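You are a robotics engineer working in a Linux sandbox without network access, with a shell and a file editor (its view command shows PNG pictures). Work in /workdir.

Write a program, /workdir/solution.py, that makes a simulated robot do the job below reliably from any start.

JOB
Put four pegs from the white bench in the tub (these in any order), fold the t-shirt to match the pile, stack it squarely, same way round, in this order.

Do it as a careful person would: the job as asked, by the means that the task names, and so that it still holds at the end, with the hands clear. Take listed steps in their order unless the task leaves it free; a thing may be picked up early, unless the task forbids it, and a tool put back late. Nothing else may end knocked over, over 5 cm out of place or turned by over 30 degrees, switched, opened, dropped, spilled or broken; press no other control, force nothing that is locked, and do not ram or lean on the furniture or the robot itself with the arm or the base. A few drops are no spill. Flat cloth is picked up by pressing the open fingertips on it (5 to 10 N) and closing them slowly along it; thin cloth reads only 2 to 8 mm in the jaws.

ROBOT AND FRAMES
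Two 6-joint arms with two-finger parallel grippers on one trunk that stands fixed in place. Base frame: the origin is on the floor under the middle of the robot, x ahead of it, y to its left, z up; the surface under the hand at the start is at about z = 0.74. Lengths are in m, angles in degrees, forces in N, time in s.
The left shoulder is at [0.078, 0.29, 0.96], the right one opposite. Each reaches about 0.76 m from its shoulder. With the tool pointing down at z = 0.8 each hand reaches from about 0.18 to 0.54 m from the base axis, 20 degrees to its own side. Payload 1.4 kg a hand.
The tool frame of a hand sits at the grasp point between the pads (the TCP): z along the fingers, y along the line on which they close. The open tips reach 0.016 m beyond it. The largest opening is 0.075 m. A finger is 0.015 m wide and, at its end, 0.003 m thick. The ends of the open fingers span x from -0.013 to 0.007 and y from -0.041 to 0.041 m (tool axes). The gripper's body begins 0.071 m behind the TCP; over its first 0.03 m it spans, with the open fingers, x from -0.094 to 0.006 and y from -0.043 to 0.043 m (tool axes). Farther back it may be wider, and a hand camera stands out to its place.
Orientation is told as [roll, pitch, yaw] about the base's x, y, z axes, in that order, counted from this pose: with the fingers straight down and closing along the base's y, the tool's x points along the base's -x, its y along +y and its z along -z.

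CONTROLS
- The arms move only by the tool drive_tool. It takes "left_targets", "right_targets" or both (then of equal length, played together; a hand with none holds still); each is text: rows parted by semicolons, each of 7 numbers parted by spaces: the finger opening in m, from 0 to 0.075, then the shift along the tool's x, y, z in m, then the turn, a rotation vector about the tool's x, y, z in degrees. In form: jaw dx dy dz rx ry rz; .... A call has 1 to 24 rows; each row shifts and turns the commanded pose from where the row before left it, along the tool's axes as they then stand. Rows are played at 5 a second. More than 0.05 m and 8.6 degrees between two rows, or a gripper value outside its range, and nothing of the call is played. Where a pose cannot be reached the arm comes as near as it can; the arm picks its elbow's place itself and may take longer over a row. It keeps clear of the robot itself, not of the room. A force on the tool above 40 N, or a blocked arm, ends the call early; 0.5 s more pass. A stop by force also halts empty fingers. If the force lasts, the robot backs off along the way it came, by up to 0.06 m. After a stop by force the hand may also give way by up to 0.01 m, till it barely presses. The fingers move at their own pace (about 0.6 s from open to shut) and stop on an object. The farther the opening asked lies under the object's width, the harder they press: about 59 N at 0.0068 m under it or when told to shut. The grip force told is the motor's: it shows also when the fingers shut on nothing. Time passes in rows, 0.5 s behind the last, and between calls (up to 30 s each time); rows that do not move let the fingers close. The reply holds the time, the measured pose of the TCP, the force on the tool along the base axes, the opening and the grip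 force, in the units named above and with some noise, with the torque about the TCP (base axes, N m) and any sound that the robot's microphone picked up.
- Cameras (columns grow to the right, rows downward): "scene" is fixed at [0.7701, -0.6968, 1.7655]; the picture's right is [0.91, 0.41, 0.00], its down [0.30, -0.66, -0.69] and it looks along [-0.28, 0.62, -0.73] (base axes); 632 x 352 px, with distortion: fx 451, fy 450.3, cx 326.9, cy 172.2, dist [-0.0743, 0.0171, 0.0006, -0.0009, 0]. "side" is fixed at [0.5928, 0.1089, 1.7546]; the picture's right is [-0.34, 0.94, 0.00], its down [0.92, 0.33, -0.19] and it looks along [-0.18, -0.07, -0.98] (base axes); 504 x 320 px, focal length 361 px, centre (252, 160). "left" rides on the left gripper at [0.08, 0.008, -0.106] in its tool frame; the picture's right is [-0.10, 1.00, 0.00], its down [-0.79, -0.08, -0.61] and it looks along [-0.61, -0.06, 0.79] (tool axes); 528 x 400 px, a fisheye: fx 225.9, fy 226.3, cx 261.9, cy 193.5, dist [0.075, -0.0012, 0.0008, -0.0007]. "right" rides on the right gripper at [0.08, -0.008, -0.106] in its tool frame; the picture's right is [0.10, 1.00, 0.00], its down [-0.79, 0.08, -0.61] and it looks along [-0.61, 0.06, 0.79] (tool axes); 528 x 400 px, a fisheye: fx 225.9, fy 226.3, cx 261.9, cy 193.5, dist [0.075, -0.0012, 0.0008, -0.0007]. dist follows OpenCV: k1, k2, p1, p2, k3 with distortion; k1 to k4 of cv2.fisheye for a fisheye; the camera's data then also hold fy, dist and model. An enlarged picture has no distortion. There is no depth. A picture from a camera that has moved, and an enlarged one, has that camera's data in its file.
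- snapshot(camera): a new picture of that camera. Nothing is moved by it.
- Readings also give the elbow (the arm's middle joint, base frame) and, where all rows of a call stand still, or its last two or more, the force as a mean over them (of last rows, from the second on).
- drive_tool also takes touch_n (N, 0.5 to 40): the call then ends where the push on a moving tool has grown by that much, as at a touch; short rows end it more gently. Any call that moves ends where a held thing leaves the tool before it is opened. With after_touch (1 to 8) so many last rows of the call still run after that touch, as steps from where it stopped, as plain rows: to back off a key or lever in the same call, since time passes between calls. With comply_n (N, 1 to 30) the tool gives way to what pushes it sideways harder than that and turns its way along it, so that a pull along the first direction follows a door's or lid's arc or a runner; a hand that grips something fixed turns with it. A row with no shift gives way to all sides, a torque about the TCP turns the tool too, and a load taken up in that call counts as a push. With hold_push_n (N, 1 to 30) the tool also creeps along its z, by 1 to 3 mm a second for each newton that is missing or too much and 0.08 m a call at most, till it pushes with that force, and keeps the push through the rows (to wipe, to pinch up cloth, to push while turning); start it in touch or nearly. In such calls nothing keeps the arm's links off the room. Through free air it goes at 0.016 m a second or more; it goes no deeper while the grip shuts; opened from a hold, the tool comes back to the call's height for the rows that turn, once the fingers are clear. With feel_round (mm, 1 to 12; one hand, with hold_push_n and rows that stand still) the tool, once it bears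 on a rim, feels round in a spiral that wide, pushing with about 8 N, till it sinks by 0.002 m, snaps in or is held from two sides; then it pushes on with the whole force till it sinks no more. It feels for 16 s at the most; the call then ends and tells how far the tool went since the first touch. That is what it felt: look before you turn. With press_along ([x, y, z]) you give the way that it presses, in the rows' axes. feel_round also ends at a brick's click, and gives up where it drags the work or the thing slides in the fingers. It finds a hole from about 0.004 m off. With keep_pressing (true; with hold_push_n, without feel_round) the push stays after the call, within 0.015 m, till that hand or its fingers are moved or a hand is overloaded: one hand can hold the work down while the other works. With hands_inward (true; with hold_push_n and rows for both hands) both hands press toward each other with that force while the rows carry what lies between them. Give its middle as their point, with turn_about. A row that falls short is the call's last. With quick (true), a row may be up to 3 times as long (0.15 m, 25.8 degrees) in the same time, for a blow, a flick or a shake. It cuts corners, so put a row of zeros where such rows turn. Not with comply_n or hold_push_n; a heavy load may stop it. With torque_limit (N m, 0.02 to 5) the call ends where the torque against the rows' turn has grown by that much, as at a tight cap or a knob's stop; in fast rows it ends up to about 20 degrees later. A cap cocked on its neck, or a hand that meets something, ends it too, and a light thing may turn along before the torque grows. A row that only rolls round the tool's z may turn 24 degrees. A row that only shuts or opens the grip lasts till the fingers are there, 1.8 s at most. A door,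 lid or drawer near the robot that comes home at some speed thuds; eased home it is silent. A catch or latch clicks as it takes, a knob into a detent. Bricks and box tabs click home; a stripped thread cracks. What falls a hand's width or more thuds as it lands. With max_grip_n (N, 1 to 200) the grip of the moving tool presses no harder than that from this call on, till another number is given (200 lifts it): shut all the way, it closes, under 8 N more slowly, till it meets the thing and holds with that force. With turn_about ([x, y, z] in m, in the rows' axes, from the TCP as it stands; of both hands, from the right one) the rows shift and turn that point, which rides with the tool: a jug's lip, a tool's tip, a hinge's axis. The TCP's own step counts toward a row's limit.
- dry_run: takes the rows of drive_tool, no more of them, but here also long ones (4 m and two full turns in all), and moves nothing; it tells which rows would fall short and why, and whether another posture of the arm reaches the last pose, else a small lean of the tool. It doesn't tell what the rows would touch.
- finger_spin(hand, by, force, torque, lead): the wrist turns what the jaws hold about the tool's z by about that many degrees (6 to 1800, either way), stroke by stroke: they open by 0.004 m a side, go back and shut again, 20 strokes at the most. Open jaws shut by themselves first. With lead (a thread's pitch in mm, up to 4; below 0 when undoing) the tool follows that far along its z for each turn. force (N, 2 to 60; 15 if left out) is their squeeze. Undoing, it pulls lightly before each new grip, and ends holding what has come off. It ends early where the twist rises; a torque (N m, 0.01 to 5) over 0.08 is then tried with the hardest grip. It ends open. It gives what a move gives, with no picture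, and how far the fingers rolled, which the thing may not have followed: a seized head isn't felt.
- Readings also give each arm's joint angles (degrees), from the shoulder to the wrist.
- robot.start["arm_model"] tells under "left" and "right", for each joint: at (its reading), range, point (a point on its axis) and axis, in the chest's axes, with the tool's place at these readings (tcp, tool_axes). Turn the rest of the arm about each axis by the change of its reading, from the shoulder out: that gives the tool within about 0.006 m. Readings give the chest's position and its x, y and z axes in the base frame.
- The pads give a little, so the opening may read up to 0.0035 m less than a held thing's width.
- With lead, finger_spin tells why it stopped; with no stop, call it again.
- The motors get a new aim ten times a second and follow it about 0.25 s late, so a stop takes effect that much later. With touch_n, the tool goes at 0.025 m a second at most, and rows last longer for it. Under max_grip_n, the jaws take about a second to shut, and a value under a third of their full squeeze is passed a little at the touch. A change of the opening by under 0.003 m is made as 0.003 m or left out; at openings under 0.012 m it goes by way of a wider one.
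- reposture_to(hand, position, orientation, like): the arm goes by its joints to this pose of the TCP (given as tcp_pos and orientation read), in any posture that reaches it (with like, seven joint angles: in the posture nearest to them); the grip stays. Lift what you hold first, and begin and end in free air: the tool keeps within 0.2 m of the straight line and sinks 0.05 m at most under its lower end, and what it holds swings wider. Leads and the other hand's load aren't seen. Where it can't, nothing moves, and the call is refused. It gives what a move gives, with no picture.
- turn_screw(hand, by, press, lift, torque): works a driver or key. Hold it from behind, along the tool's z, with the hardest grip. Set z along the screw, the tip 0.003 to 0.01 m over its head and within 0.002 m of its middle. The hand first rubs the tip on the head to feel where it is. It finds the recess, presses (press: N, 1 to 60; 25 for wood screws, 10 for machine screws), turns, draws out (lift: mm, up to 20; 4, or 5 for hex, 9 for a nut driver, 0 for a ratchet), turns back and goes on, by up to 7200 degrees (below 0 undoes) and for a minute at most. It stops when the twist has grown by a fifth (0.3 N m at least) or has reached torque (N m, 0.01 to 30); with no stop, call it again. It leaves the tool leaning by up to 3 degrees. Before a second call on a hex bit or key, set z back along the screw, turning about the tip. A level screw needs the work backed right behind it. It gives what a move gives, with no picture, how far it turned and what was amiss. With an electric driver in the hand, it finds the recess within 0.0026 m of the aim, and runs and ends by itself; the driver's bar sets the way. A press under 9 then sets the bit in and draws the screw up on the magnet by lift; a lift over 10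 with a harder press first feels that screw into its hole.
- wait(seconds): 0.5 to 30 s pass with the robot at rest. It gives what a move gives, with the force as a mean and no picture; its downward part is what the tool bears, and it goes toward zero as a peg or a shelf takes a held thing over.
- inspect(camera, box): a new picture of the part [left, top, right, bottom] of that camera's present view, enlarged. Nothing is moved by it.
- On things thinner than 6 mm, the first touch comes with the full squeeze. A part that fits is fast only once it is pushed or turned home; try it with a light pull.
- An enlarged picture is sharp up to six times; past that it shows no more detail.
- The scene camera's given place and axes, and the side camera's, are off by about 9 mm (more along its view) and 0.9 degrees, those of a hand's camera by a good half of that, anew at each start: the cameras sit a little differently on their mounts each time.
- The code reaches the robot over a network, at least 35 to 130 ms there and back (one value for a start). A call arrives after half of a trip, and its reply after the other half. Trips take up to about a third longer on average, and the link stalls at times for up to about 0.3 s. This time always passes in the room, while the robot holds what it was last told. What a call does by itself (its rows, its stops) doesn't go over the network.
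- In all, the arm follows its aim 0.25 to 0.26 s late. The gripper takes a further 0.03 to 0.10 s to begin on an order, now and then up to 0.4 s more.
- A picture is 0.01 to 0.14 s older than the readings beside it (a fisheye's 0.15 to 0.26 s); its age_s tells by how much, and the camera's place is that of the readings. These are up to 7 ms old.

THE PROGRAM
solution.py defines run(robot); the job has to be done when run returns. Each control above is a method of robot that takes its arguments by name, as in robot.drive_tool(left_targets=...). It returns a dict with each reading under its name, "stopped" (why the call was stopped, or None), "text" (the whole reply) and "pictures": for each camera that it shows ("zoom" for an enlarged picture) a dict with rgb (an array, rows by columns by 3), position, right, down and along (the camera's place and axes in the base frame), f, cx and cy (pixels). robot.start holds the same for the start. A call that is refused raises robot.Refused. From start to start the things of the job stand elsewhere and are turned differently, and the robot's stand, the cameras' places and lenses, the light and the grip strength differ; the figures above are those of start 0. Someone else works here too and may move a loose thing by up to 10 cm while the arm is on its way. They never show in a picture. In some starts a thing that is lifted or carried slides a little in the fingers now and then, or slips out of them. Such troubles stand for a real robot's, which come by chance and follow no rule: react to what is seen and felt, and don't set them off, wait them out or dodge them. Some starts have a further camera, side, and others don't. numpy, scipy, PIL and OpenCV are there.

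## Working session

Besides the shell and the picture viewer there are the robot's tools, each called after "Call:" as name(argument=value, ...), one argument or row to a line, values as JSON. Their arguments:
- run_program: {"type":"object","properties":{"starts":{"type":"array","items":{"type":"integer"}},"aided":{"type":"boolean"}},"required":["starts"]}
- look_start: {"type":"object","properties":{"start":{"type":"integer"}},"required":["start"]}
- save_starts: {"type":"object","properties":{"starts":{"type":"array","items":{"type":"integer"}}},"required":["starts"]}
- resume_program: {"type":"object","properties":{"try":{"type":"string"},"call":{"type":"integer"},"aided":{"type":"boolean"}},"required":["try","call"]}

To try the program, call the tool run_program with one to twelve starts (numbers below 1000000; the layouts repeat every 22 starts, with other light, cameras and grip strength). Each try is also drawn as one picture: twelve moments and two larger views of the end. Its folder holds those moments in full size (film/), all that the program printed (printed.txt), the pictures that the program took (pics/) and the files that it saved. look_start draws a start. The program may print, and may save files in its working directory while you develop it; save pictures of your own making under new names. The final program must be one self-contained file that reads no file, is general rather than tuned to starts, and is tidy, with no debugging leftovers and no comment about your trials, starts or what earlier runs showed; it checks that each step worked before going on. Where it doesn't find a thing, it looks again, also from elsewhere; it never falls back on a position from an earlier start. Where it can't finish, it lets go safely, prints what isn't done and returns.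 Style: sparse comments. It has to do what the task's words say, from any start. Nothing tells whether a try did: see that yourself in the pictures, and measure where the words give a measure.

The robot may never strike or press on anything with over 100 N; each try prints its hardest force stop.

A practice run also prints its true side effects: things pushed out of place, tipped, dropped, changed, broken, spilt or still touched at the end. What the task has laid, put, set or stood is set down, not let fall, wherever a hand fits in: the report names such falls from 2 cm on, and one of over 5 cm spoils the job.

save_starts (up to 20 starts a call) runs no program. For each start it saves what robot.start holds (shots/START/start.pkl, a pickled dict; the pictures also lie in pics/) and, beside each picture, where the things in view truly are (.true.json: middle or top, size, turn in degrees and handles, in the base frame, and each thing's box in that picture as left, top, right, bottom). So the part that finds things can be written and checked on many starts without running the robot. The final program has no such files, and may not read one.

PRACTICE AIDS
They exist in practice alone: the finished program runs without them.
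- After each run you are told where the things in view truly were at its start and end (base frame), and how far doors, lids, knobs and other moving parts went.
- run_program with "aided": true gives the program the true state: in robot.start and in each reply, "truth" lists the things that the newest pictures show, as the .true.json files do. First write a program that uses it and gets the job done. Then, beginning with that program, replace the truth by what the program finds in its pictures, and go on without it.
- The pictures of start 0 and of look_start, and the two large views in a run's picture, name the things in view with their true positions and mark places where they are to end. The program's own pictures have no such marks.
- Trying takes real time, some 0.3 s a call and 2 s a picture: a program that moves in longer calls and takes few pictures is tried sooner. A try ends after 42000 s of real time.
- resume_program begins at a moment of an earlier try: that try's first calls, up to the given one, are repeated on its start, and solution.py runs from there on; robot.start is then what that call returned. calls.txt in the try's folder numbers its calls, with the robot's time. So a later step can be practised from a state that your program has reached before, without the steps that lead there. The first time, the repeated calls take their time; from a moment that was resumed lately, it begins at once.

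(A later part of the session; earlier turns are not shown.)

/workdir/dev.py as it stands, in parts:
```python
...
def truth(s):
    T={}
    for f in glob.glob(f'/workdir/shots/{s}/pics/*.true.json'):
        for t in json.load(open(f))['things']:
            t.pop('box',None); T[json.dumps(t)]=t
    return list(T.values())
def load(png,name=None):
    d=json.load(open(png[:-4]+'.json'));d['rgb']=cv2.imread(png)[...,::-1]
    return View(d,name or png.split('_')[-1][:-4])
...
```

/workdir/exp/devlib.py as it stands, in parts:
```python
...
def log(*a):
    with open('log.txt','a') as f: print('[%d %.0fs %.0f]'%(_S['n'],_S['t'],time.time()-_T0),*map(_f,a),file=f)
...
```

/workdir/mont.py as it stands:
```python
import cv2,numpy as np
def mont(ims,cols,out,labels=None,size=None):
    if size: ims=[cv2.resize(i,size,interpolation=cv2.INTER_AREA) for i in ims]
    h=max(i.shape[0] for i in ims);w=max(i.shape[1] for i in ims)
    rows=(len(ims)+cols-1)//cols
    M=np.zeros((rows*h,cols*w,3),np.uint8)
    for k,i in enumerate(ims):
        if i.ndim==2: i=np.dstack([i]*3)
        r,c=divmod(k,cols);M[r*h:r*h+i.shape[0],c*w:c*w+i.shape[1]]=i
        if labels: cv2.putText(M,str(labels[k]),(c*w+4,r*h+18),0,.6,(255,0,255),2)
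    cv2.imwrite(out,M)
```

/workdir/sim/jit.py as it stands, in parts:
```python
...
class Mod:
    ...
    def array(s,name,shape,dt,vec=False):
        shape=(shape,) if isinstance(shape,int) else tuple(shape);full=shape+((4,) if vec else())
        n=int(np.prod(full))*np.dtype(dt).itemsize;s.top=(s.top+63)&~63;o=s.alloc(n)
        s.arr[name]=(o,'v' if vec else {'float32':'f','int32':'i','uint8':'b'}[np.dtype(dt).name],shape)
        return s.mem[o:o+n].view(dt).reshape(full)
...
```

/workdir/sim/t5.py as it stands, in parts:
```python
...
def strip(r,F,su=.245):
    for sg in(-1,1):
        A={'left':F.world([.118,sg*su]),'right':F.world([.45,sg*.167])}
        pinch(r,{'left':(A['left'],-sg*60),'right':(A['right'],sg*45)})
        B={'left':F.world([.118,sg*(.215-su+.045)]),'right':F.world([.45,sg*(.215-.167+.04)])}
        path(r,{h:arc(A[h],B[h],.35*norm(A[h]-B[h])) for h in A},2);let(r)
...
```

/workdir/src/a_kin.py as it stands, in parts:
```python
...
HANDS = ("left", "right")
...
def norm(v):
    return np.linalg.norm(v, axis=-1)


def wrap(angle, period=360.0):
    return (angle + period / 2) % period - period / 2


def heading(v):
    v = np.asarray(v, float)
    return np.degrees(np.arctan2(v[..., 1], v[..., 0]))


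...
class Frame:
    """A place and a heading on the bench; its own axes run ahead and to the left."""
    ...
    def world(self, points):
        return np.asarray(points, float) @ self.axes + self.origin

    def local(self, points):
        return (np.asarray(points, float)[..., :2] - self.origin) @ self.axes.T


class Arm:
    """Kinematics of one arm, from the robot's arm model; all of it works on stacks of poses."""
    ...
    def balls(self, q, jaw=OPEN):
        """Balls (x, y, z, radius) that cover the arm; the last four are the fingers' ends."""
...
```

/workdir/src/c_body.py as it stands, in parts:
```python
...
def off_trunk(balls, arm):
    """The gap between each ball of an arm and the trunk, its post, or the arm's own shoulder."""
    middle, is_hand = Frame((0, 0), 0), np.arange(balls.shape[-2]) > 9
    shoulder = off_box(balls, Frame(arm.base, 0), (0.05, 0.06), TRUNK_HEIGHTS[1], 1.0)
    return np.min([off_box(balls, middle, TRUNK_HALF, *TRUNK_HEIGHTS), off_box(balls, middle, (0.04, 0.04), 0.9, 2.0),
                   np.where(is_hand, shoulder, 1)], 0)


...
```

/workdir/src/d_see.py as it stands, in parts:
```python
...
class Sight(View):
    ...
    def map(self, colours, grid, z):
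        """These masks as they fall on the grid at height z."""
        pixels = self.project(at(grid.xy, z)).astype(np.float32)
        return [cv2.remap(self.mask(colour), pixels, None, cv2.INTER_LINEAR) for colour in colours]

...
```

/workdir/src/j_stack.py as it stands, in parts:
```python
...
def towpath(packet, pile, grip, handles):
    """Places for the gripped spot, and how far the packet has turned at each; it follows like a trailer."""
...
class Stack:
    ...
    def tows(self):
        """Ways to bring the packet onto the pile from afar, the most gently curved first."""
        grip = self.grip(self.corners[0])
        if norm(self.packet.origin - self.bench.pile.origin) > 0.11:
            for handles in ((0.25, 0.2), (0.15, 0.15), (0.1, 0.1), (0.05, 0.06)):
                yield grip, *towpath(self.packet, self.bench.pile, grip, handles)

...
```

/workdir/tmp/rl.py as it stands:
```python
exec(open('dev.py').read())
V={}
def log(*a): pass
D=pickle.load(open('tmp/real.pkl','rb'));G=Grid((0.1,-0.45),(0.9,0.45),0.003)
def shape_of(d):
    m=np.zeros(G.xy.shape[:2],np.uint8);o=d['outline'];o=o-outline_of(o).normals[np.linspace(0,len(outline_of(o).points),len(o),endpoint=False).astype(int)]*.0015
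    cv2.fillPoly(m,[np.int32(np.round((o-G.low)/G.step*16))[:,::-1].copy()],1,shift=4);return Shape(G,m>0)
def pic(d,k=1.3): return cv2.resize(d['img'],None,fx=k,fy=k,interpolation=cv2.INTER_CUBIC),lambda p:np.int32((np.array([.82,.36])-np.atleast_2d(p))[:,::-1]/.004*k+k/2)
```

```bash
cd /workdir; export OPENBLAS_NUM_THREADS=1; grep -h "cut" runs/027_start22{5,9}/log.txt | sed 's/\]\]\], /\n/g' | cut -c1-700; cat dev.py; cat > tmp/gp.py <<'E'
exec(open('/workdir/dev.py').read())
import pickle
def body(d):
    model,errors,bias,eo,ey,po,py=pickle.load(open(d+'/state.pkl','rb'))
    A={h:Arm(h,model[h],np.array([0,0,.96])) for h in HANDS};return A
np.set_printoptions(precision=3,suppress=True,linewidth=200)
A=body('runs/027_start224')
for q in ([71.476,58.231,56.294,27.296,113.76,31.896],[71.9, 59.9, 59.2, 22.7, 114.9, 31.6],[72.3, 66.8, 63.0, 11.4, 116.4, 31.6]):
    b=A['left'].balls(np.array(q),.05);print(off_trunk(b,A['left']))
print(b)
E
python3 - < tmp/gp.py; grep -h "half\|STEP Shirt.work strip" -A3 runs/02[67]_*/log.txt | grep pinched | cut -c1-150
```

```text
[199 303s 4352] cut [['right', array([  6.393,  42.36 ,  92.192,  36.424,  84.379, -19.856]), array([ 1.847,  0.162, -0.43 , -1.33 ,  1.081, -2.428]), 13, [[6.3, 36.9, 91.2, 41.4, 84.3, -20.0], [6.3, 42.7, 91.7, 36.9, 84.4, -20.1], [6.3, 44.4, 92.3, 34.6, 84.4, -20.1], [6.3, 46.1, 92.8, 32.4, 84.4, -20.1], [6.3, 46.1, 92.8, 32.4, 84.4, -20.1], [6.3, 46.1, 92.8, 32.4, 84.4, -20.1], [6.3, 46.1, 92.8, 32.4, 84.4, -20.1], [6.9, 45.8, 93.4, 32.1, 84.5, -19.7], [7.5, 45.5, 94.0, 31.8, 84.5, -19.3], [8.2, 45.2, 94.5, 31.6, 84.6, -18.9], [8.8, 44.9, 95.1, 31.3, 84.7, -18.5], [9.4, 44.7, 95.6, 31.0, 84.7, -18.2], [10.0, 44.4, 96.1, 30.8, 84.8, -17.8
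['left', array([ 71.749,  55.338,  63.421,  19.444, 110.454,  28.028]), array([-1.591,  0.842,  0.297,  1.065,  0.007, -2.033]), 13, [[71.4, 56.0, 64.3, 18.1, 110.4, 27.6], [72.0, 60.6, 65.6, 12.6, 112.3, 27.7], [72.0, 62.3, 65.8, 10.8, 112.4, 27.7], [72.0, 64.0, 65.7, 9.2, 112.4, 27.8], [72.0, 64.0, 65.7, 9.2, 112.4, 27.8], [72.0, 64.0, 65.7, 9.2, 112.4, 27.8], [72.0, 64.0, 65.7, 9.2, 112.4, 27.8], [71.6, 63.3, 67.2, 8.3, 112.3, 27.6], [71.2, 62.6, 68.6, 7.6, 112.2, 27.5], [70.9, 62.0, 70.0, 6.8, 112.1, 27.3], [70.5, 61.3, 71.3, 6.0, 112.0, 27.2], [70.1, 60.7, 72.6, 5.3, 111.9, 27.0], [69.7, 60.1, 73.8, 4.6, 111.8, 26.8]]]]
[280 444s 7377] cut [['right', array([ 16.107,   6.063, 153.346,  -2.654,  82.524, -23.055]), array([-0.697,  0.285, -0.145, -0.973, -0.854, -0.969]), 16, [[8.6, 11.4, 57.7, 47.8, 90.6, -8.8], [7.7, 18.6, 62.4, 27.0, 88.8, -13.7], [6.8, 31.0, 58.2, 10.2, 86.2, -18.3], [5.9, 50.9, 37.9, 1.8, 82.9, -22.3], [5.9, 50.9, 37.9, 1.8, 82.9, -22.3], [5.9, 50.9, 37.9, 1.8, 82.9, -22.3], [5.9, 50.9, 37.9, 1.8, 82.9, -22.3], [6.4, 32.4, 72.7, -7.4, 82.8, -22.9], [7.1, 20.9, 93.1, -9.2, 82.8, -23.4], [7.9, 11.6, 109.1, -8.8, 83.1, -23.8], [9.1, 3.6, 122.6, -7.4, 83.7, -23.9], [10.3, -0.6, 134.3, -7.6, 84.0, -23.9], [12.0, -2.7, 144.9, -9.0, 84.5, -23.5], [14.2, -1.6, 154.8, -12.9, 85.1, -22.5], [15.0, 1.
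['left', array([ 15.   ,   2.12 , 159.257,  -4.985,  97.257,  62.556]), array([ 0.405,  0.59 ,  0.008, -3.143,  2.176,  3.073]), 16, [[3.2, 10.4, 59.3, 49.5, 85.1, 26.8], [3.3, 18.0, 63.4, 29.4, 87.0, 34.0], [3.8, 30.5, 58.6, 13.7, 90.2, 40.8], [4.5, 50.5, 38.0, 6.7, 94.6, 47.1], [4.5, 50.5, 38.0, 6.7, 94.6, 47.1], [4.5, 50.5, 38.0, 6.7, 94.6, 47.1], [4.5, 50.5, 38.0, 6.7, 94.6, 47.1], [5.1, 31.8, 73.4, -3.4, 95.3, 47.8], [5.9, 20.2, 94.3, -6.1, 95.9, 48.6], [6.8, 10.8, 110.8, -6.5, 96.6, 49.7], [7.9, 2.7, 124.8, -5.8, 97.3, 51.1], [9.2, -1.7, 137.0, -6.7, 98.0, 52.8], [10.9, -4.0, 148.3, -8.7, 98.7, 55.0], [13.1, -2.8, 158.6, -13.2, 99.4, 57.8], [13.9, -0.5, 159.1, -8.1, 98.7, 60.0], [14.6,
import glob,pickle,json,sys,os
for _f in sorted(glob.glob('/workdir/src/[a-y]_*.py')): exec(compile(open(_f).read(),_f,'exec'))
from mont import mont
np.set_printoptions(precision=4,suppress=True,linewidth=170)
def start(s): return pickle.load(open(f'/workdir/shots/{s}/start.pkl','rb'))
def truth(s):
    T={}
    for f in glob.glob(f'/workdir/shots/{s}/pics/*.true.json'):
        for t in json.load(open(f))['things']:
            t.pop('box',None); T[json.dumps(t)]=t
    return list(T.values())
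def load(png,name=None):
    d=json.load(open(png[:-4]+'.json'));d['rgb']=cv2.imread(png)[...,::-1]
    return View(d,name or png.split('_')[-1][:-4])
def ortho(v,x0=-.1,x1=1.1,y0=-1,y1=.7,res=.004,z=.74):
    X,Y=np.meshgrid(np.arange(x1,x0,-res),np.arange(y1,y0,-res),indexing='ij')
    p=v.project(np.dstack([X,Y,X*0+z])).astype(np.float32)
    return cv2.remap(v.rgb,p[...,0],p[...,1],cv2.INTER_LINEAR)[...,::-1].copy()
[ 0.087  0.1    0.066  0.044  0.027  0.069  0.093  0.116  0.139  0.147  0.15   0.113  0.094  0.045 -0.013  0.162  0.129  0.108  0.071  0.123  0.091  0.137  0.109]
[ 0.085  0.098  0.063  0.042  0.027  0.068  0.092  0.115  0.138  0.121  0.124  0.088  0.075  0.031 -0.016  0.149  0.113  0.1    0.06   0.121  0.089  0.136  0.108]
[0.078 0.092 0.058 0.042 0.031 0.071 0.095 0.105 0.077 0.051 0.062 0.03  0.049 0.034 0.035 0.137 0.097 0.099 0.059 0.129 0.098 0.153 0.128]
[[ 0.085  0.223  0.986  0.048]
 [ 0.103  0.165  1.012  0.048]
 [ 0.121  0.108  1.038  0.048]
 [ 0.14   0.05   1.064  0.058]
 [ 0.155  0.003  1.085  0.084]
 [ 0.166 -0.031  1.058  0.055]
 [ 0.176 -0.065  1.032  0.044]
 [ 0.187 -0.098  1.006  0.042]
 [ 0.198 -0.132  0.98   0.046]
 [ 0.209 -0.166  0.953  0.051]
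 [ 0.239 -0.261  0.938  0.044]
 [ 0.222 -0.21   0.897  0.036]
 [ 0.259 -0.234  0.859  0.043]
 [ 0.207 -0.204  0.798  0.012]
 [ 0.169 -0.182  0.765  0.02 ]
 [ 0.325 -0.231  0.847  0.021]
 [ 0.285 -0.296  0.849  0.021]
 [ 0.286 -0.208  0.802  0.021]
 [ 0.245 -0.273  0.804  0.021]
 [ 0.301 -0.229  0.772  0.014]
 [ 0.269 -0.279  0.774  0.014]
 [ 0.314 -0.242  0.746  0.011]
 [ 0.286 -0.286  0.748  0.011]]
[222 358s 7232] pinched [[0.3282, -0.2543, 0.7548], [0.48, -0.2543, 0.7393]] [0.0045, 0.0044] [8.1, 5.7]
[157 255s 4877] pinched [[0.3301, -0.2309, 0.7442], [0.4824, -0.2256, 0.74]] [0.0035, 0.0031] [5.3, 7.0]
[175 279s 5563] pinched [[0.3293, -0.2345, 0.7518], [0.4926, -0.2309, 0.7421]] [0.0033, 0.0037] [7.1, 7.4]
[202 306s 5719] pinched [[0.3401, -0.2677, 0.7555], [0.5034, -0.2575, 0.7437]] [0.0038, 0.0034] [7.9, 7.6]
[186 312s 6549] pinched [[0.3394, -0.2498, 0.751], [0.4975, -0.2507, 0.74]] [0.0046, 0.0038] [7.5, 5.6]
[226 361s 7483] pinched [[0.329, -0.2632, 0.7481], [0.4811, -0.2748, 0.7402]] [0.0039, 0.0031] [6.8, 6.6]
[296 398s 5484] pinched [[0.3272, -0.2595, 0.7557], [0.4851, -0.2533, 0.7421]] [0.0034, 0.0036] [7.3, 6.5]
[189 303s 5938] pinched [[0.3439, -0.2601, 0.7534], [0.5088, -0.2555, 0.7427]] [0.0038, 0.0036] [8.5, 7.4]
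[213 326s 5046] pinched [[0.3311, -0.2566, 0.7451], [0.4938, -0.2439, 0.741]] [0.0026, 0.0036] [6.1, 6.0]
[243 374s 6715] pinched [[0.323, -0.2582, 0.7454], [0.4782, -0.2649, 0.7408]] [0.0044, 0.0039] [6.3, 6.7]
[235 378s 6104] pinched [[0.3451, -0.2527, 0.7525], [0.507, -0.2405, 0.7376]] [0.0046, 0.0038] [8.1, 4.9]
[185 297s 3470] pinched [[0.328, -0.2502, 0.7595], [0.47, -0.2532, 0.74]] [0.0042, 0.0038] [9.5, 6.9]
[296 500s 7547] pinched [[0.327, -0.2715, 0.7594], [0.4749, -0.2477, 0.7394]] [0.0038, 0.0038] [9.2, 7.9]
[190 289s 4167] pinched [[0.3223, -0.2453, 0.7482], [0.4752, -0.2492, 0.7413]] [0.0, 0.0032] [5.3, 6.1]
[209 319s 4518] pinched [[0.3284, -0.2386, 0.7478], [0.4703, -0.2167, 0.7424]] [0.003, 0.0051] [7.3, 9.1]
[255 393s 6264] pinched [[0.3255, -0.2458, 0.7481], [0.4724, -0.2527, 0.7394]] [0.0041, 0.0033] [6.6, 7.7]
[175 272s 3691] pinched [[0.3572, -0.1848, 0.7509], [0.5035, -0.1908, 0.739]] [0.0044, 0.0034] [7.9, 6.4]
[198 304s 4385] pinched [[0.3302, -0.2614, 0.7581], [0.4894, -0.2566, 0.7441]] [0.003, 0.0043] [7.6, 8.1]
[221 344s 5326] pinched [[0.3353, -0.2566, 0.75], [0.4953, -0.2474, 0.7417]] [0.0039, 0.0035] [6.4, 6.5]
[193 294s 5187] pinched [[0.3618, -0.2646, 0.7633], [0.5081, -0.2603, 0.7409]] [0.0019, 0.0033] [8.3, 6.0]
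[174 264s 3838] pinched [[0.356, -0.281, 0.7492], [0.4877, -0.2714, 0.7339]] [0.0031, 0.0031] [6.7, 3.5]
[193 290s 4445] pinched [[0.3328, -0.2543, 0.7496], [0.4895, -0.2643, 0.7413]] [0.0041, 0.0041] [7.9, 7.8]
[323 449s 8264] pinched [[0.3402, -0.1929, 0.7526], [0.4935, -0.1856, 0.7394]] [0.0039, 0.003] [6.9, 7.0]
```

```bash
cd /workdir; export OPENBLAS_NUM_THREADS=1; cat tmp/cr.py | head -40; for s in 221 227 229 233 234 235 239 241; do echo == $s; grep -A3 "choice crease.*[0-9]$\|one side \[" runs/027_start$s/log.txt | grep "pinched\|one side \[\|choice crease" | cut -c1-170; done
```

```text
import sys,glob,re
__name__='x';exec(open('/workdir/show.py').read());exec(open('tmp/rl.py').read().split('\n',1)[1])
np.set_printoptions(precision=3,suppress=True,linewidth=200)
for d in sorted(glob.glob(RUNS)):
    S=[s for s in steps(d) if s.get('outline') is not None];T=open(d+'/log.txt').read().split('\n')
    for k,(a,b) in enumerate(zip(S,S[1:])):
        if a['label']!='crease': continue
        R=[l for l in T if l.startswith('[') and l[1:].split()[0].isdigit() and a['n']<int(l[1:].split()[0])<=b['n']]
        st=[l.split()[-2:] for l in R if 'stretch' in l]
        if not st: continue
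        pin=[l for l in R if 'pinched' in l][0];tips,w,f=eval(pin.split('pinched ')[1].replace('] [','],['))
        A=shape_of(a);B=shape_of(b);sa=[q for q in A.sides() if q.sense<0];sb=[q for q in B.sides() if q.sense<0]
        if not sa or not sb: print(d,k,'no side',len(sa),len(sb));continue
        sa,sb=sa[0],sb[0];g=a['lines'][-1];fa=Frame(sa.hem[0],heading(sa.hem[12]-sa.hem[2]));fn=Frame(sa.shoulder[0],heading(g[0]-g[1])-90)
        P=B.points;e=P[(P[:,0]<B.cells[:,0].min()+.06)&(P[:,1]<sb.hem[0,1]-.06)&(P[:,1]>sb.shoulder[0,1]+.06)];l=np.polyfit(e[:,1],e[:,0],1);dist=lambda p:p[0]-np.polyval(l,p[1])
        pr=[l for l in R if 'one side' in l];pr=pr[0].split(',')[-1].strip(' ]') if pr else '?'
        print(d[-7:],k,'face',pr.ljust(6),'grip hem',fa.local(g[0]),'tip',fa.local(np.array(tips[0][:2])),'neck %.3f'%fn.local(g[1])[0],'w',w,'span',st[-1],len(st),'| hem %.3f neck %.3f tip %.3f len %.3f'%(dist(sb.hem[0]),dist(sb.shoulder[0]),dist(sb.shoulder[-1]),sb.hem[0,1]-sb.shoulder[0,1]),b['label'])
== 221
[186 281s 4021] choice crease [[0.5454, 0.2056], [0.4951, -0.1948]] 0.9949
[187 286s 4122] pinched [[0.5499, 0.2097, 0.742], [0.4929, -0.1984, 0.7344]] [0.0032, 0.0035] [6.4, 3.3]
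[196 302s 4605] one side [ 0.006 -0.009  0.006] [0.01  0.005] 0.4739 [0.0, 0.0076]
[196 302s 4605] choice crease [[0.538, 0.1543], [0.5286, -0.2478]] 0.9973
[197 307s 4675] pinched [[0.5393, 0.1619, 0.7422], [0.526, -0.2544, 0.7341]] [0.0026, 0.0026] [6.0, 2.5]
[206 319s 4986] one side [0.061 0.01  0.019] [0.044 0.009] 0.4773 [0.0076, 0.0]
[206 319s 4986] choice crease [[0.5875, 0.1338], [0.5535, -0.2442]] 1.113
[207 324s 5073] pinched [[0.5913, 0.1413, 0.7431], [0.5511, -0.252, 0.7341]] [0.0032, 0.0032] [6.5, 3.7]
[216 341s 5483] one side [ 0.     0.    -0.016] [-0.    -0.014] 0.4741 [0.0, 0.0084]
[216 341s 5483] choice crease [[0.5252, 0.1585], [0.5275, -0.2244]] 0.9936
[217 346s 5534] pinched [[0.5232, 0.1647, 0.7417], [0.5258, -0.2315, 0.7341]] [0.0032, 0.0029] [5.4, 3.1]
[226 358s 5769] one side [ 0.003  0.004 -0.004] [0.01 0.  ] 0.463 [0.0084, 0.0]
[227 364s 5841] pinched [[0.5655, 0.1645, 0.7426], [0.65, -0.1316, 0.7369]] [0.0026, 0.0035] [8.2, 4.7]
== 227
[216 311s 4562] choice crease [[0.571, 0.1784], [0.4726, -0.1859]] 1.0758
[217 317s 4645] pinched [[0.5747, 0.1872, 0.7394], [0.4688, -0.194, 0.7378]] [0.0033, 0.003] [7.3, 5.6]
[226 332s 5075] one side [-0.035  0.004 -0.005] [-0.005 -0.004] 0.459 [0.0096, 0.0]
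[226 332s 5075] choice crease [[0.489, 0.1579], [0.5155, -0.2162]] 0.9647
[227 337s 5154] pinched [[0.4893, 0.1645, 0.7393], [0.5152, -0.2229, 0.7374]] [0.0033, 0.0026] [4.4, 6.2]
[236 353s 5561] one side [-0.022 -0.003 -0.012] [ 0.004 -0.007] 0.4741 [0.0, 0.0062]
[236 353s 5561] choice crease [[0.5049, 0.1736], [0.523, -0.2184]] 0.9649
[237 358s 5603] pinched [[0.5059, 0.1807, 0.7391], [0.5203, -0.2253, 0.7375]] [0.0037, 0.0022] [4.5, 3.2]
[246 369s 5803] one side [-0.005 -0.001 -0.004] [-0.001  0.01 ] 0.4561 [0.0062, 0.0]
[247 374s 5863] pinched [[0.5598, 0.1735, 0.7395], [0.6444, -0.1671, 0.7388]] [0.0033, 0.0033] [5.8, 6.0]
== 229
[163 229s 2930] choice crease [[0.5166, 0.1858], [0.5081, -0.1991]] 1.0066
[164 234s 3026] pinched [[0.5137, 0.1927, 0.7364], [0.5097, -0.2049, 0.7405]] [0.0019, 0.0031] [3.6, 6.3]
[171 240s 3183] choice crease [[0.5216, 0.1752], [0.5138, -0.1786]] 1.0052
[172 246s 3285] pinched [[0.5185, 0.1829, 0.7365], [0.5147, -0.1871, 0.7406]] [0.0034, 0.004] [3.6, 6.1]
[181 257s 3647] one side [-0.091 -0.015 -0.017] [-0.01  -0.013] 0.477 [0.0, 0.0058]
[181 257s 3647] choice crease [[0.4348, 0.1727], [0.5059, -0.2113]] 1.0111
[182 262s 3727] pinched [[0.4304, 0.1797, 0.7372], [0.5091, -0.2177, 0.7407]] [0.0034, 0.0034] [4.4, 7.3]
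[191 278s 4225] one side [-0.031 -0.02  -0.03 ] [0.009 0.   ] 0.4625 [0.0058, 0.0]
[191 278s 4225] choice crease [[0.5068, 0.1617], [0.5278, -0.2066]] 1.0047
[192 283s 4330] pinched [[0.5034, 0.1694, 0.7363], [0.5289, -0.2141, 0.7404]] [0.0025, 0.0037] [4.1, 6.7]
[201 295s 4655] one side [ 0.051 -0.007 -0.013] [ 0.056 -0.   ] 0.4622 [0.0, 0.0043]
[201 295s 4655] choice crease [[0.58, 0.1086], [0.5315, -0.235]] 1.128
[202 300s 4749] pinched [[0.5796, 0.118, 0.7381], [0.5315, -0.241, 0.7404]] [0.0031, 0.0034] [4.4, 6.2]
[211 316s 5168] one side [ 0.016  0.015 -0.003] [ 0.033 -0.008] 0.4559 [0.0043, 0.0]
[211 316s 5168] choice crease [[0.5245, 0.1345], [0.543, -0.202]] 1.0363
[212 321s 5269] pinched [[0.5211, 0.1435, 0.7367], [0.5449, -0.2095, 0.7406]] [0.0022, 0.0037] [4.0, 7.1]
[221 332s 5555] one side [-0.005 -0.006 -0.034] [ 0.048 -0.017] 0.4681 [0.0, 0.0046]
[221 332s 5555] choice crease [[0.5175, 0.1288], [0.5179, -0.2025]] 1.0045
[222 338s 5618] pinched [[0.5151, 0.1377, 0.7365], [0.518, -0.2073, 0.7405]] [0.0031, 0.0034] [4.3, 6.7]
[231 354s 5975] one side [ 0.014  0.009 -0.01 ] [ 0.042 -0.   ] 0.4544 [0.0046, 0.0]
[231 354s 5975] choice crease [[0.5226, 0.1256], [0.5374, -0.2129]] 1.0055
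[232 359s 6051] pinched [[0.5198, 0.1348, 0.7367], [0.5392, -0.2203, 0.7406]] [0.0025, 0.0034] [4.6, 5.8]
== 233
[160 230s 2394] choice crease [[0.5732, 0.1396], [0.5224, -0.1999]] 1.0357
[161 236s 2509] pinched [[0.5771, 0.1454, 0.7478], [0.5222, -0.206, 0.7414]] [0.0036, 0.0036] [8.1, 6.6]
[169 251s 3051] one side [-0.03  -0.006 -0.007] [-0.019  0.005] 0.4234 [0.0105, 0.0]
[169 251s 3051] choice crease [[0.4926, 0.1528], [0.5193, -0.2082]] 0.9624
[170 256s 3166] pinched [[0.4933, 0.1614, 0.7463], [0.5226, -0.2144, 0.7415]] [0.0036, 0.003] [7.5, 6.4]
[179 268s 3523] one side [0.002 0.008 0.007] [ 0.014 -0.002] 0.4711 [0.0, 0.0088]
[179 268s 3523] choice crease [[0.538, 0.1749], [0.5454, -0.2182]] 0.9653
[180 273s 3617] pinched [[0.5398, 0.1818, 0.745], [0.5479, -0.2247, 0.7414]] [0.0033, 0.003] [7.3, 6.9]
[189 284s 3939] one side [ 0.011  0.002 -0.001] [0.009 0.004] 0.4744 [0.0088, 0.0]
[190 290s 4043] pinched [[0.5788, 0.1598, 0.7465], [0.6508, -0.1674, 0.7442]] [0.0033, 0.0036] [8.6, 5.6]
== 234
[192 291s 4082] choice crease [[0.5791, 0.1637], [0.4938, -0.2099]] 1.0643
[193 297s 4168] pinched [[0.5832, 0.17, 0.7412], [0.4923, -0.2165, 0.7392]] [0.0033, 0.0034] [6.9, 5.0]
[202 308s 4507] one side [ 0.007 -0.012 -0.005] [0.007 0.001] 0.4738 [0.0, 0.0061]
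[202 308s 4507] choice crease [[0.5351, 0.1465], [0.5134, -0.2436]] 0.9983
[203 313s 4596] pinched [[0.5357, 0.1496, 0.7403], [0.5136, -0.2492, 0.7391]] [0.0039, 0.0033] [6.3, 6.0]
[212 324s 4912] one side [-0.004 -0.002  0.01 ] [-0.002  0.   ] 0.4686 [0.0061, 0.0]
[213 330s 5006] pinched [[0.5575, 0.1734, 0.7406], [0.6658, -0.156, 0.7415]] [0.0036, 0.0033] [6.2, 4.4]
== 235
[164 232s 3515] choice crease [[0.5832, 0.145], [0.5232, -0.2365]] 1.0992
[165 238s 3614] pinched [[0.5899, 0.1508, 0.7521], [0.5198, -0.2455, 0.7378]] [0.0032, 0.0037] [9.6, 5.2]
[174 249s 3957] one side [-0.004  0.003  0.005] [-0.007 -0.007] 0.4776 [0.0, 0.0082]
[174 249s 3957] choice crease [[0.5206, 0.1735], [0.5351, -0.2268]] 1.0038
[175 254s 4062] pinched [[0.5203, 0.1765, 0.75], [0.536, -0.2317, 0.7381]] [0.0034, 0.005] [8.6, 6.4]
[184 265s 4405] one side [-0.006  0.     0.009] [-0.002  0.004] 0.4692 [0.0082, 0.0]
[185 270s 4514] pinched [[0.5584, 0.178, 0.7511], [0.6715, -0.1542, 0.7422]] [0.0034, 0.004] [9.0, 4.9]
== 239
[156 221s 2632] choice crease [[0.5612, 0.1412], [0.5283, -0.1942]] 1.0076
[157 225s 2708] pinched [[0.558, 0.1427, 0.7405], [0.5277, -0.1987, 0.7383]] [0.0068, 0.0031] [8.6, 6.4]
[165 236s 3068] one side [-0.038  0.006  0.004] [0.002 0.   ] 0.4181 [0.0101, 0.0]
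[165 236s 3068] choice crease [[0.4885, 0.1477], [0.536, -0.1873]] 0.9715
[166 241s 3199] pinched [[0.4863, 0.1536, 0.7428], [0.5361, -0.192, 0.7384]] [0.0041, 0.0031] [8.6, 6.4]
[174 251s 3545] one side [-0.013 -0.002 -0.012] [-0.003 -0.008] 0.444 [0.0, 0.006]
[174 251s 3545] choice crease [[0.5178, 0.1795], [0.5286, -0.195]] 0.9736
[175 255s 3626] pinched [[0.5146, 0.1898, 0.7391], [0.5272, -0.2034, 0.7385]] [0.0031, 0.0027] [5.7, 6.5]
[184 266s 3929] one side [0.016 0.003 0.007] [0.002 0.012] 0.4652 [0.006, 0.0]
[185 271s 4010] pinched [[0.577, 0.1689, 0.7399], [0.6613, -0.1688, 0.7414]] [0.0037, 0.0027] [8.1, 6.4]
== 241
[234 287s 6336] choice crease [[0.5086, 0.1904], [0.4495, -0.1781]] 0.9839
[235 292s 6392] pinched [[0.535, 0.0224, 0.7895], [0.4465, -0.1868, 0.7375]] [0.0134, 0.0037] [8.6, 5.5]
[287 381s 7637] choice crease [[0.5702, 0.1819], [0.4848, -0.2]] 1.0242
[288 386s 7687] pinched [[0.5723, 0.1931, 0.7426], [0.4808, -0.2078, 0.7373]] [0.0032, 0.0039] [7.2, 5.7]
[297 398s 7846] one side [ 0.006 -0.006 -0.005] [ 0.006 -0.001] 0.477 [0.0, 0.0081]
[297 398s 7846] choice crease [[0.532, 0.2155], [0.5266, -0.1788]] 0.9844
[298 403s 7886] pinched [[0.5326, 0.2246, 0.7417], [0.5253, -0.1856, 0.7375]] [0.0016, 0.003] [5.6, 4.6]
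[305 409s 7952] one side [-0.008 -0.015 -0.009] [-0.    -0.002] 0.474 [0.0, 0.0077]
[305 409s 7952] choice crease [[0.5208, 0.1977], [0.521, -0.1663]] 1.0057
[306 414s 7989] pinched [[0.5198, 0.2045, 0.7416], [0.5194, -0.1708, 0.737]] [0.004, 0.0034] [7.4, 5.4]
[314 430s 8131] one side [-0.026 -0.009 -0.004] [-0.003  0.   ] 0.471 [0.0077, 0.0]
[315 435s 8163] pinched [[0.5389, 0.2463, 0.7412], [0.6538, -0.0832, 0.7414]] [0.0029, 0.0027] [6.8, 4.1]
```

```bash
cd /workdir; cat src/g_shape.py
```

```text
# ---------------------------------------------------------------- the shirt's shape

# Means and spreads: the bends at hem corner, armpit, sleeve tip and neck, two bows and four distances.
SIDE_TRAITS = np.array([[80, -65, 80, 38, 0.005, 0.015, 0.46, 0.12, 0.237, 0.237],
                        [10, 22, 8, 16, 0.009, 0.008, 0.04, 0.02, 0.013, 0.014]])
INSET = 0.024

Pinch = namedtuple("Pinch", "point outward")
Box = namedtuple("Box", "frame half excess fill")
# Which way round the outline it runs, the hem from its corner on, and the shoulder from the neck to the sleeve's tip.
Side = namedtuple("Side", "sense hem shoulder")


def bow(line):
    """How far a line strays from straight."""
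    return abs(Frame(line[0], heading(line[-1] - line[0])).local(line)[:, 1]).max()


def point_on(line, distance):
    return np.array([np.interp(distance, 0.01 * np.arange(len(line)), column) for column in line.T])


class Shape:
    """The cloth as seen from above."""

    def __init__(self, grid, mask):
        self.cells, self.area = grid.xy[mask], mask.sum() * grid.step ** 2
        self.outline = grid.outline(mask)
        self.points = self.outline.points
        bend = ndimage.gaussian_filter1d(self.bend(3), 0.7, mode="wrap")
        self.corners = np.flatnonzero((bend == ndimage.maximum_filter1d(bend, 7, mode="wrap")) & (bend > 24))

    def bend(self, reach):
        """How sharply the outline turns at each point, over so many centimetres either way."""
        points = self.points
        return wrap(heading(np.roll(points, -reach, 0) - points) - heading(points - np.roll(points, reach, 0)))

    def pinch(self, corner, inset):
        outward = heading(corner - self.cells[norm(self.cells - corner) < 0.06].mean(0))
        return Pinch(corner - inset * way(outward), outward)

    def edge_on(self, frame):
        """Where the cloth ends, straight ahead of a frame."""
        along, across = frame.local(self.cells).T
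        return frame.world([along[abs(across) < 0.006].max(initial=0), 0])

    def corner_near(self, place):
        corners = self.points[self.corners]
        return corners[np.argmin(norm(corners - place))]

    def edges(self):
        """Pairs of corners, each with how promising it is: far apart, sharp, and with the cloth to one side."""
        bend = self.bend(5)
        for i, j in itertools.combinations(self.corners, 2):
            pair = self.points[[i, j]]
            split = (Frame(pair[0], heading(pair[1] - pair[0])).local(self.cells[::9])[:, 1] > 0).mean()
            crossing = min(split, 1 - split) * np.clip((self.area - 0.04) / 0.03, 0, 1)
            yield min(norm(pair[0] - pair[1]), 0.38) + np.minimum(bend[[i, j]], 95).sum() / 500 - 0.6 * crossing, pair

    def sides(self):
        """Wherever the outline runs from a hem corner by a side seam, a sleeve and a shoulder to the neck."""
        bends, count = np.array([self.bend(3), self.bend(6)]), len(self.points)
        for corner, sense in itertools.product(self.corners if count > 110 else (), (-1, 1)):
            order = (corner + sense * np.arange(count)) % count
            run, (sharp, wide) = self.points[order], bends[:, order]
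            armpit = 17 + wide[17:32].argmin()
            tip = armpit + 6 + wide[armpit + 6:armpit + 19].argmax()
            steps = tip + np.arange(19, 28)
            neck = steps[np.argmax(sharp[steps] - sharp[steps + 4] / 2 - 4 * abs(steps - tip - 24))]
            traits = [*wide[[0, armpit, tip]], sharp[neck], bow(run[1:armpit - 3]), bow(run[tip:neck]),
                      *norm(run[[0, armpit, tip, armpit]] - run[[neck, tip, neck, neck]])]
            if norm((traits - SIDE_TRAITS[0]) / SIDE_TRAITS[1]) < 3.7:
                yield Side(sense, np.roll(run[::-1], 1, 0)[:15], run[neck:tip - 1:-1])

    def hems(self):
        """Straight edges as long as the hem, with straight sides leaving square from both ends."""
        bend, count = self.bend(9), len(self.points)
        for i, j in itertools.permutations(self.corners, 2):
            run = self.points[(i + np.arange(-11, (j - i) % count + 12)) % count]
            flaws = [(norm(run[11] - run[-12]) - 0.345) / 0.04, bow(run[11:-11]) / 0.025, *(bend[[i, j]] - 87) / 22,
                     bow(run[:11]) / 0.015, bow(run[-11:]) / 0.015]
            if np.abs(flaws).max() < 1:
                yield self.points[[i, j]]

    def sleeves(self):
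        """Wherever a cuff and a shoulder meet in a sleeve's tip: how flawed it is, that tip and the shoulders' far end."""
        bend, count = self.bend(5), len(self.points)
        for tip, sense in itertools.product(self.corners if count > 95 else (), (-1, 1)):
            order = (tip + sense * np.arange(count)) % count
            run, bends = self.points[order], bend[order]
            cuff = bends[-14:-7].argmax() - 14
            flaws = [(bends[0] - 84) / 20, (norm(run[cuff] - run[0]) - 0.098) / 0.028, bow(run[1:15]) / 0.011,
                     min(bends[cuff] - 55, 0) / 40, max(bends[cuff - 10:cuff].min() + 40, 0) / 32]
            others = [k for k in range(32, min(62, count // 2)) if order[k] in self.corners]
            if np.abs(flaws).max() < 1 and others:
                yield norm(flaws), run[[0, max(others, key=lambda k: norm(run[k] - run[0]) - 0.004 * k)]]

    def shoulders_away(self):
        """Whether the cloth is as long as the shirt, and as broad at its far end as the shoulders."""
        x, y = self.cells.T
        return self.area > 0.105 and np.ptp(x) > 0.35 and np.ptp(y[abs(x.max() - 0.06 - x) < 0.006]) > 0.205


def squared(shape, yaw):
    """The rectangle that the cloth's four sides mostly keep to, headed about this way."""
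    best = None
    for trial in yaw + np.arange(-40, 40.1, 1):
        local = Frame((0, 0), trial).local(shape.points)
        sides = np.round((heading(shape.outline.normals) - trial) / 90).astype(int) % 4
        depth = (local * way(90 * sides)).sum(1)
        lines = np.array([np.median(np.r_[depth[sides == k], (local @ way(90 * k)).max()]) for k in range(4)])
        misfit = np.minimum(abs(depth - lines[sides]), 0.02).mean()
        if best is None or misfit < best[0]:
            best = misfit, Frame(Frame((0, 0), trial).world((lines[:2] - lines[2:]) / 2), trial), (lines[:2] + lines[2:]) / 2
    _, frame, half = best
    inside = (beyond(shape.cells, frame, half) < 0).mean()
    return Box(frame, half, beyond(shape.points, frame, half).max(), shape.area * inside / (4 * half.prod()))
```

```bash
cd /workdir; export OPENBLAS_NUM_THREADS=1; python3 show.py runs/027_start229 res=.0024 cols=6 "only=('crease','any','sleeves','hem','side')" "box=(.22,.8,-.36,.32)"
```

```text
(no output)
```

View /workdir/v/a.png

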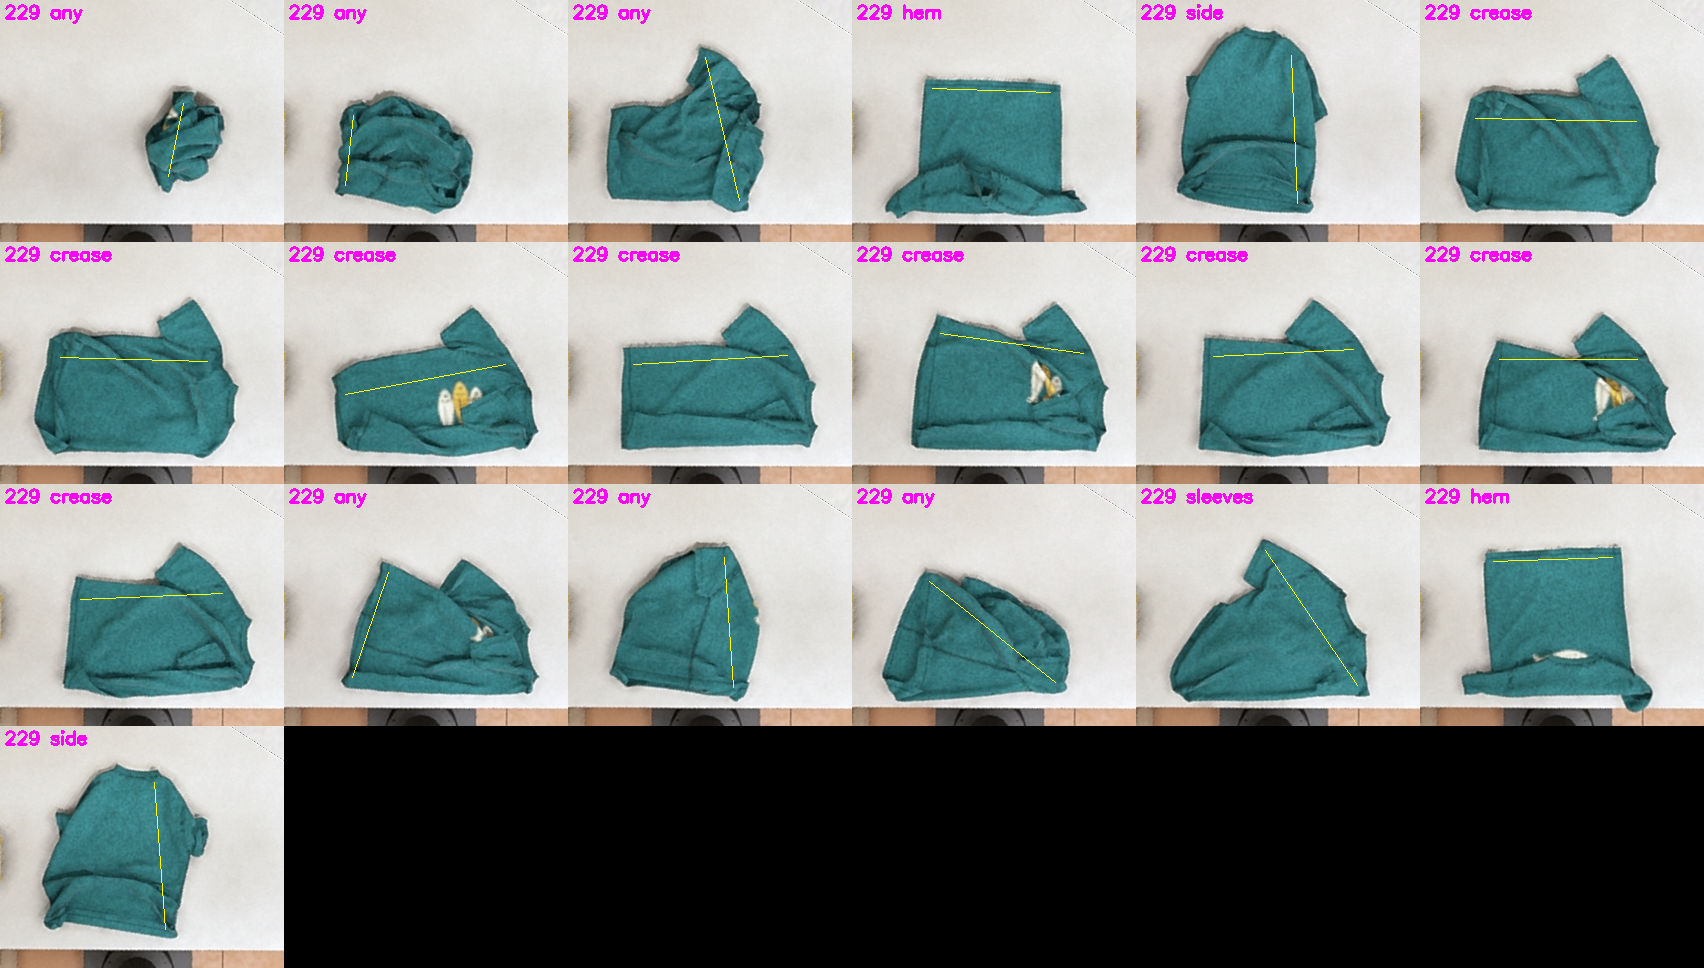

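```bash
cd /workdir; export OPENBLAS_NUM_THREADS=1; cat > tmp/tq.py <<'E'
exec(open('/workdir/dev.py').read())
import re
V={}
np.set_printoptions(precision=3,suppress=True,linewidth=200)
num=lambda s:[float(x) for x in re.findall(r'-?\d+\.?\d*(?:e-?\d+)?',s)]
T=[]
for d in sorted(glob.glob('runs/02[67]_*')):
    L=[l.split('] ',1)[1] for l in open(d+'/log.txt') if l.startswith('[') and '] ' in l]
    for i,l in enumerate(L):
        if l.startswith('pile ['): n=num(l);pile=Frame(n[3:5],n[5])
        if l.startswith('packet ['): n=num(l);packet=Frame(n[:2],n[2]);half=np.array(n[3:5])
        if l.startswith('tow ') and 'None' not in l and abs(num(l)[-2])>50:
            n=num(l);T.append((d[-3:],pile,packet,np.array(n[1:3]),next((q for q in L[i:] if q.startswith('lies')),'')))
pickle.dump([(a,(b.origin,b.yaw),(c.origin,c.yaw),g) for a,b,c,g,_ in T],open('tmp/tows.pkl','wb'))
for name,pile,packet,grip,res in T:
    track,turns=towpath(packet,pile,grip,(.25,.2))
    c=np.array([pile.local(Frame(t,packet.yaw+a).world([-.119,.102]-grip)) for t,a in zip(track,turns)])
    k=np.argmax(c[:,1]<.102);x=np.interp(.102,c[[k,k-1],1],c[[k,k-1],0])
    steer=wrap(heading(np.diff(track,axis=0))-(packet.yaw+heading(grip)+(turns[1:]+turns[:-1])/2))
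    print(name,int(name)%22,'pile',pile.origin,round(pile.yaw),'corner x %.3f'%x,'reach %.3f'%norm(track-[.078,-.29]).max(),'steer',steer.min().round(),steer.max().round(),res[:150].strip())
E
python3 - < tmp/tq.py
```

```text
221 1 pile [ 0.459 -0.518] 9 corner x -0.083 reach 0.506 steer -61.0 -8.0 lies 1 [-0.001 -0.024] -2.0579 -3.5054 off 0.028 [-0.121 -0.13 ] [0.117 0.107] pile moved [0.005 0.008] -0.0914 rough 0.0585
224 4 pile [ 0.527 -0.525] 1 corner x -0.084 reach 0.590 steer -71.0 -6.0 lies 1 [ 0.006 -0.009] -7.357 -6.6924 off 0.0253 [-0.126 -0.115] [0.11  0.111] pile moved [ 0.001 -0.005] -0.161 rough 0.112
224 4 pile [ 0.527 -0.527] 2 corner x -0.094 reach 0.581 steer -66.0 -7.0 lies 1 [ 0.002 -0.017] -8.2887 -7.2141 off 0.0352 [-0.124 -0.126] [0.126 0.108] pile moved [0.001 0.013] 4.5952 rough 0.0432
225 5 pile [ 0.417 -0.606] 20 corner x -0.080 reach 0.525 steer -45.0 -7.0 lies 1 [ 0.003 -0.011] -4.4765 -5.0967 off 0.0207 [-0.126 -0.119] [0.113 0.107] pile moved [0.01  0.001] -2.2131 rough 0.1876
227 7 pile [ 0.38  -0.575] -16 corner x -0.084 reach 0.498 steer -68.0 -8.0 lies 1 [ 0.006 -0.014] -9.7282 -7.4309 off 0.0355 [-0.112 -0.111] [0.121 0.107] pile moved [-0.003 -0.004] 0.9753 rough 0.0564
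232 12 pile [ 0.519 -0.432] -27 corner x -0.145 reach 0.563 steer -77.0 -5.0 lies 1 [-0.005 -0.014] -8.1249 -3.9456 off 0.0314 [-0.127 -0.127] [0.129 0.095] pile moved [-0.005 -0.   ] -0.7703 rough 0.0399
233 13 pile [ 0.45  -0.535] -23 corner x -0.114 reach 0.536 steer -72.0 -8.0 lies 1 [ 0.003 -0.008] -2.1357 -2.8408 off 0.0124 [-0.12  -0.122] [0.126 0.107] pile moved [ 0.004 -0.001] 0.1782 rough 0.0413
234 14 pile [ 0.477 -0.655] -16 corner x -0.092 reach 0.632 steer -69.0 -6.0 lies 1 [ 0.013 -0.015] -6.6855 -9.0668 off 0.0293 [-0.119 -0.126] [0.139 0.106] pile moved [ 0.007 -0.001] 0.0332 rough 0.0448
235 15 pile [ 0.584 -0.508] -15 corner x -0.130 reach 0.660 steer -74.0 -5.0 lies 2 [-0.067 -0.033] -44.4836 -41.4721 off 0.1744 [-0.213 -0.155] [0.125 0.106] pile moved [ 0.008 -0.021] -16.9066 rough 0.0964
237 17 pile [ 0.431 -0.592] 8 corner x -0.064 reach 0.533 steer -62.0 -7.0 lies 1 [ 0.007 -0.021] -12.9337 -11.241 off 0.0496 [-0.126 -0.124] [0.129 0.107] pile moved [-0.001 -0.005] 0.8215 rough 0.0522
239 19 pile [ 0.486 -0.527] 4 corner x -0.075 reach 0.548 steer -67.0 -7.0 lies 1 [ 0.003 -0.007] -2.2685 -4.6925 off 0.0113 [-0.119 -0.116] [0.123 0.107] pile moved [ 0.003 -0.001] 1.2457 rough 0.0412
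241 21 pile [ 0.475 -0.43 ] 18 corner x -0.081 reach 0.533 steer -58.0 -9.0 lies 1 [-0.009 -0.017] -8.8892 -8.4017 off 0.0365 [-0.123 -0.113] [0.12  0.107] pile moved [0.001 0.01 ] 5.6385 rough 0.0437
```

```bash
cd /workdir; export OPENBLAS_NUM_THREADS=1; ls shots | tr '\n' ' '; cat > tmp/tr.py <<'E'
exec(open('/workdir/dev.py').read())
V={'over':0}
np.set_printoptions(precision=3,suppress=True,linewidth=200)
P={}
for s in sorted(map(int,os.listdir('shots'))):
    for t in truth(s):
        if 'folded' in t['name'] and s%22 not in P: P[s%22]=t
print(list(P.values())[0])
for k in sorted(P): print(k,{a:b for a,b in P[k].items() if a in('centre','middle','turn','yaw')})
E
python3 - < tmp/tr.py
```

```text
0 1 10 100 100001 1001 11 12 12345 13 14 15 16 17 18 19 2 20 200003 2024 21 22 23 257 3 31337 333333 4 4000 4001 4002 4003 4004 4005 4006 4008 4009 4010 4011 4012 4013 4014 4015 4016 4017 4018 4019 4020 444445 5 500000 5003 54321 6 612345 7 777001 77777 8 850000 9 900001 9999 999999 {'name': 'folded teal t-shirt', 'centre': [0.095, -0.298, 0.771], 'size': [0.215, 0.244, 0.021], 'yaw': -140.0, 'tilt': 0, 'foot_top_z': [0.761, 0.781]}
3 {'centre': [0.095, -0.298, 0.771], 'yaw': -140.0}
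6 {'centre': [0.446, -0.446, 0.771], 'yaw': -75.0}
18 {'centre': [0.396, -0.473, 0.771], 'yaw': -74.0}
19 {'centre': [0.488, -0.511, 0.771], 'yaw': -84.0}
```

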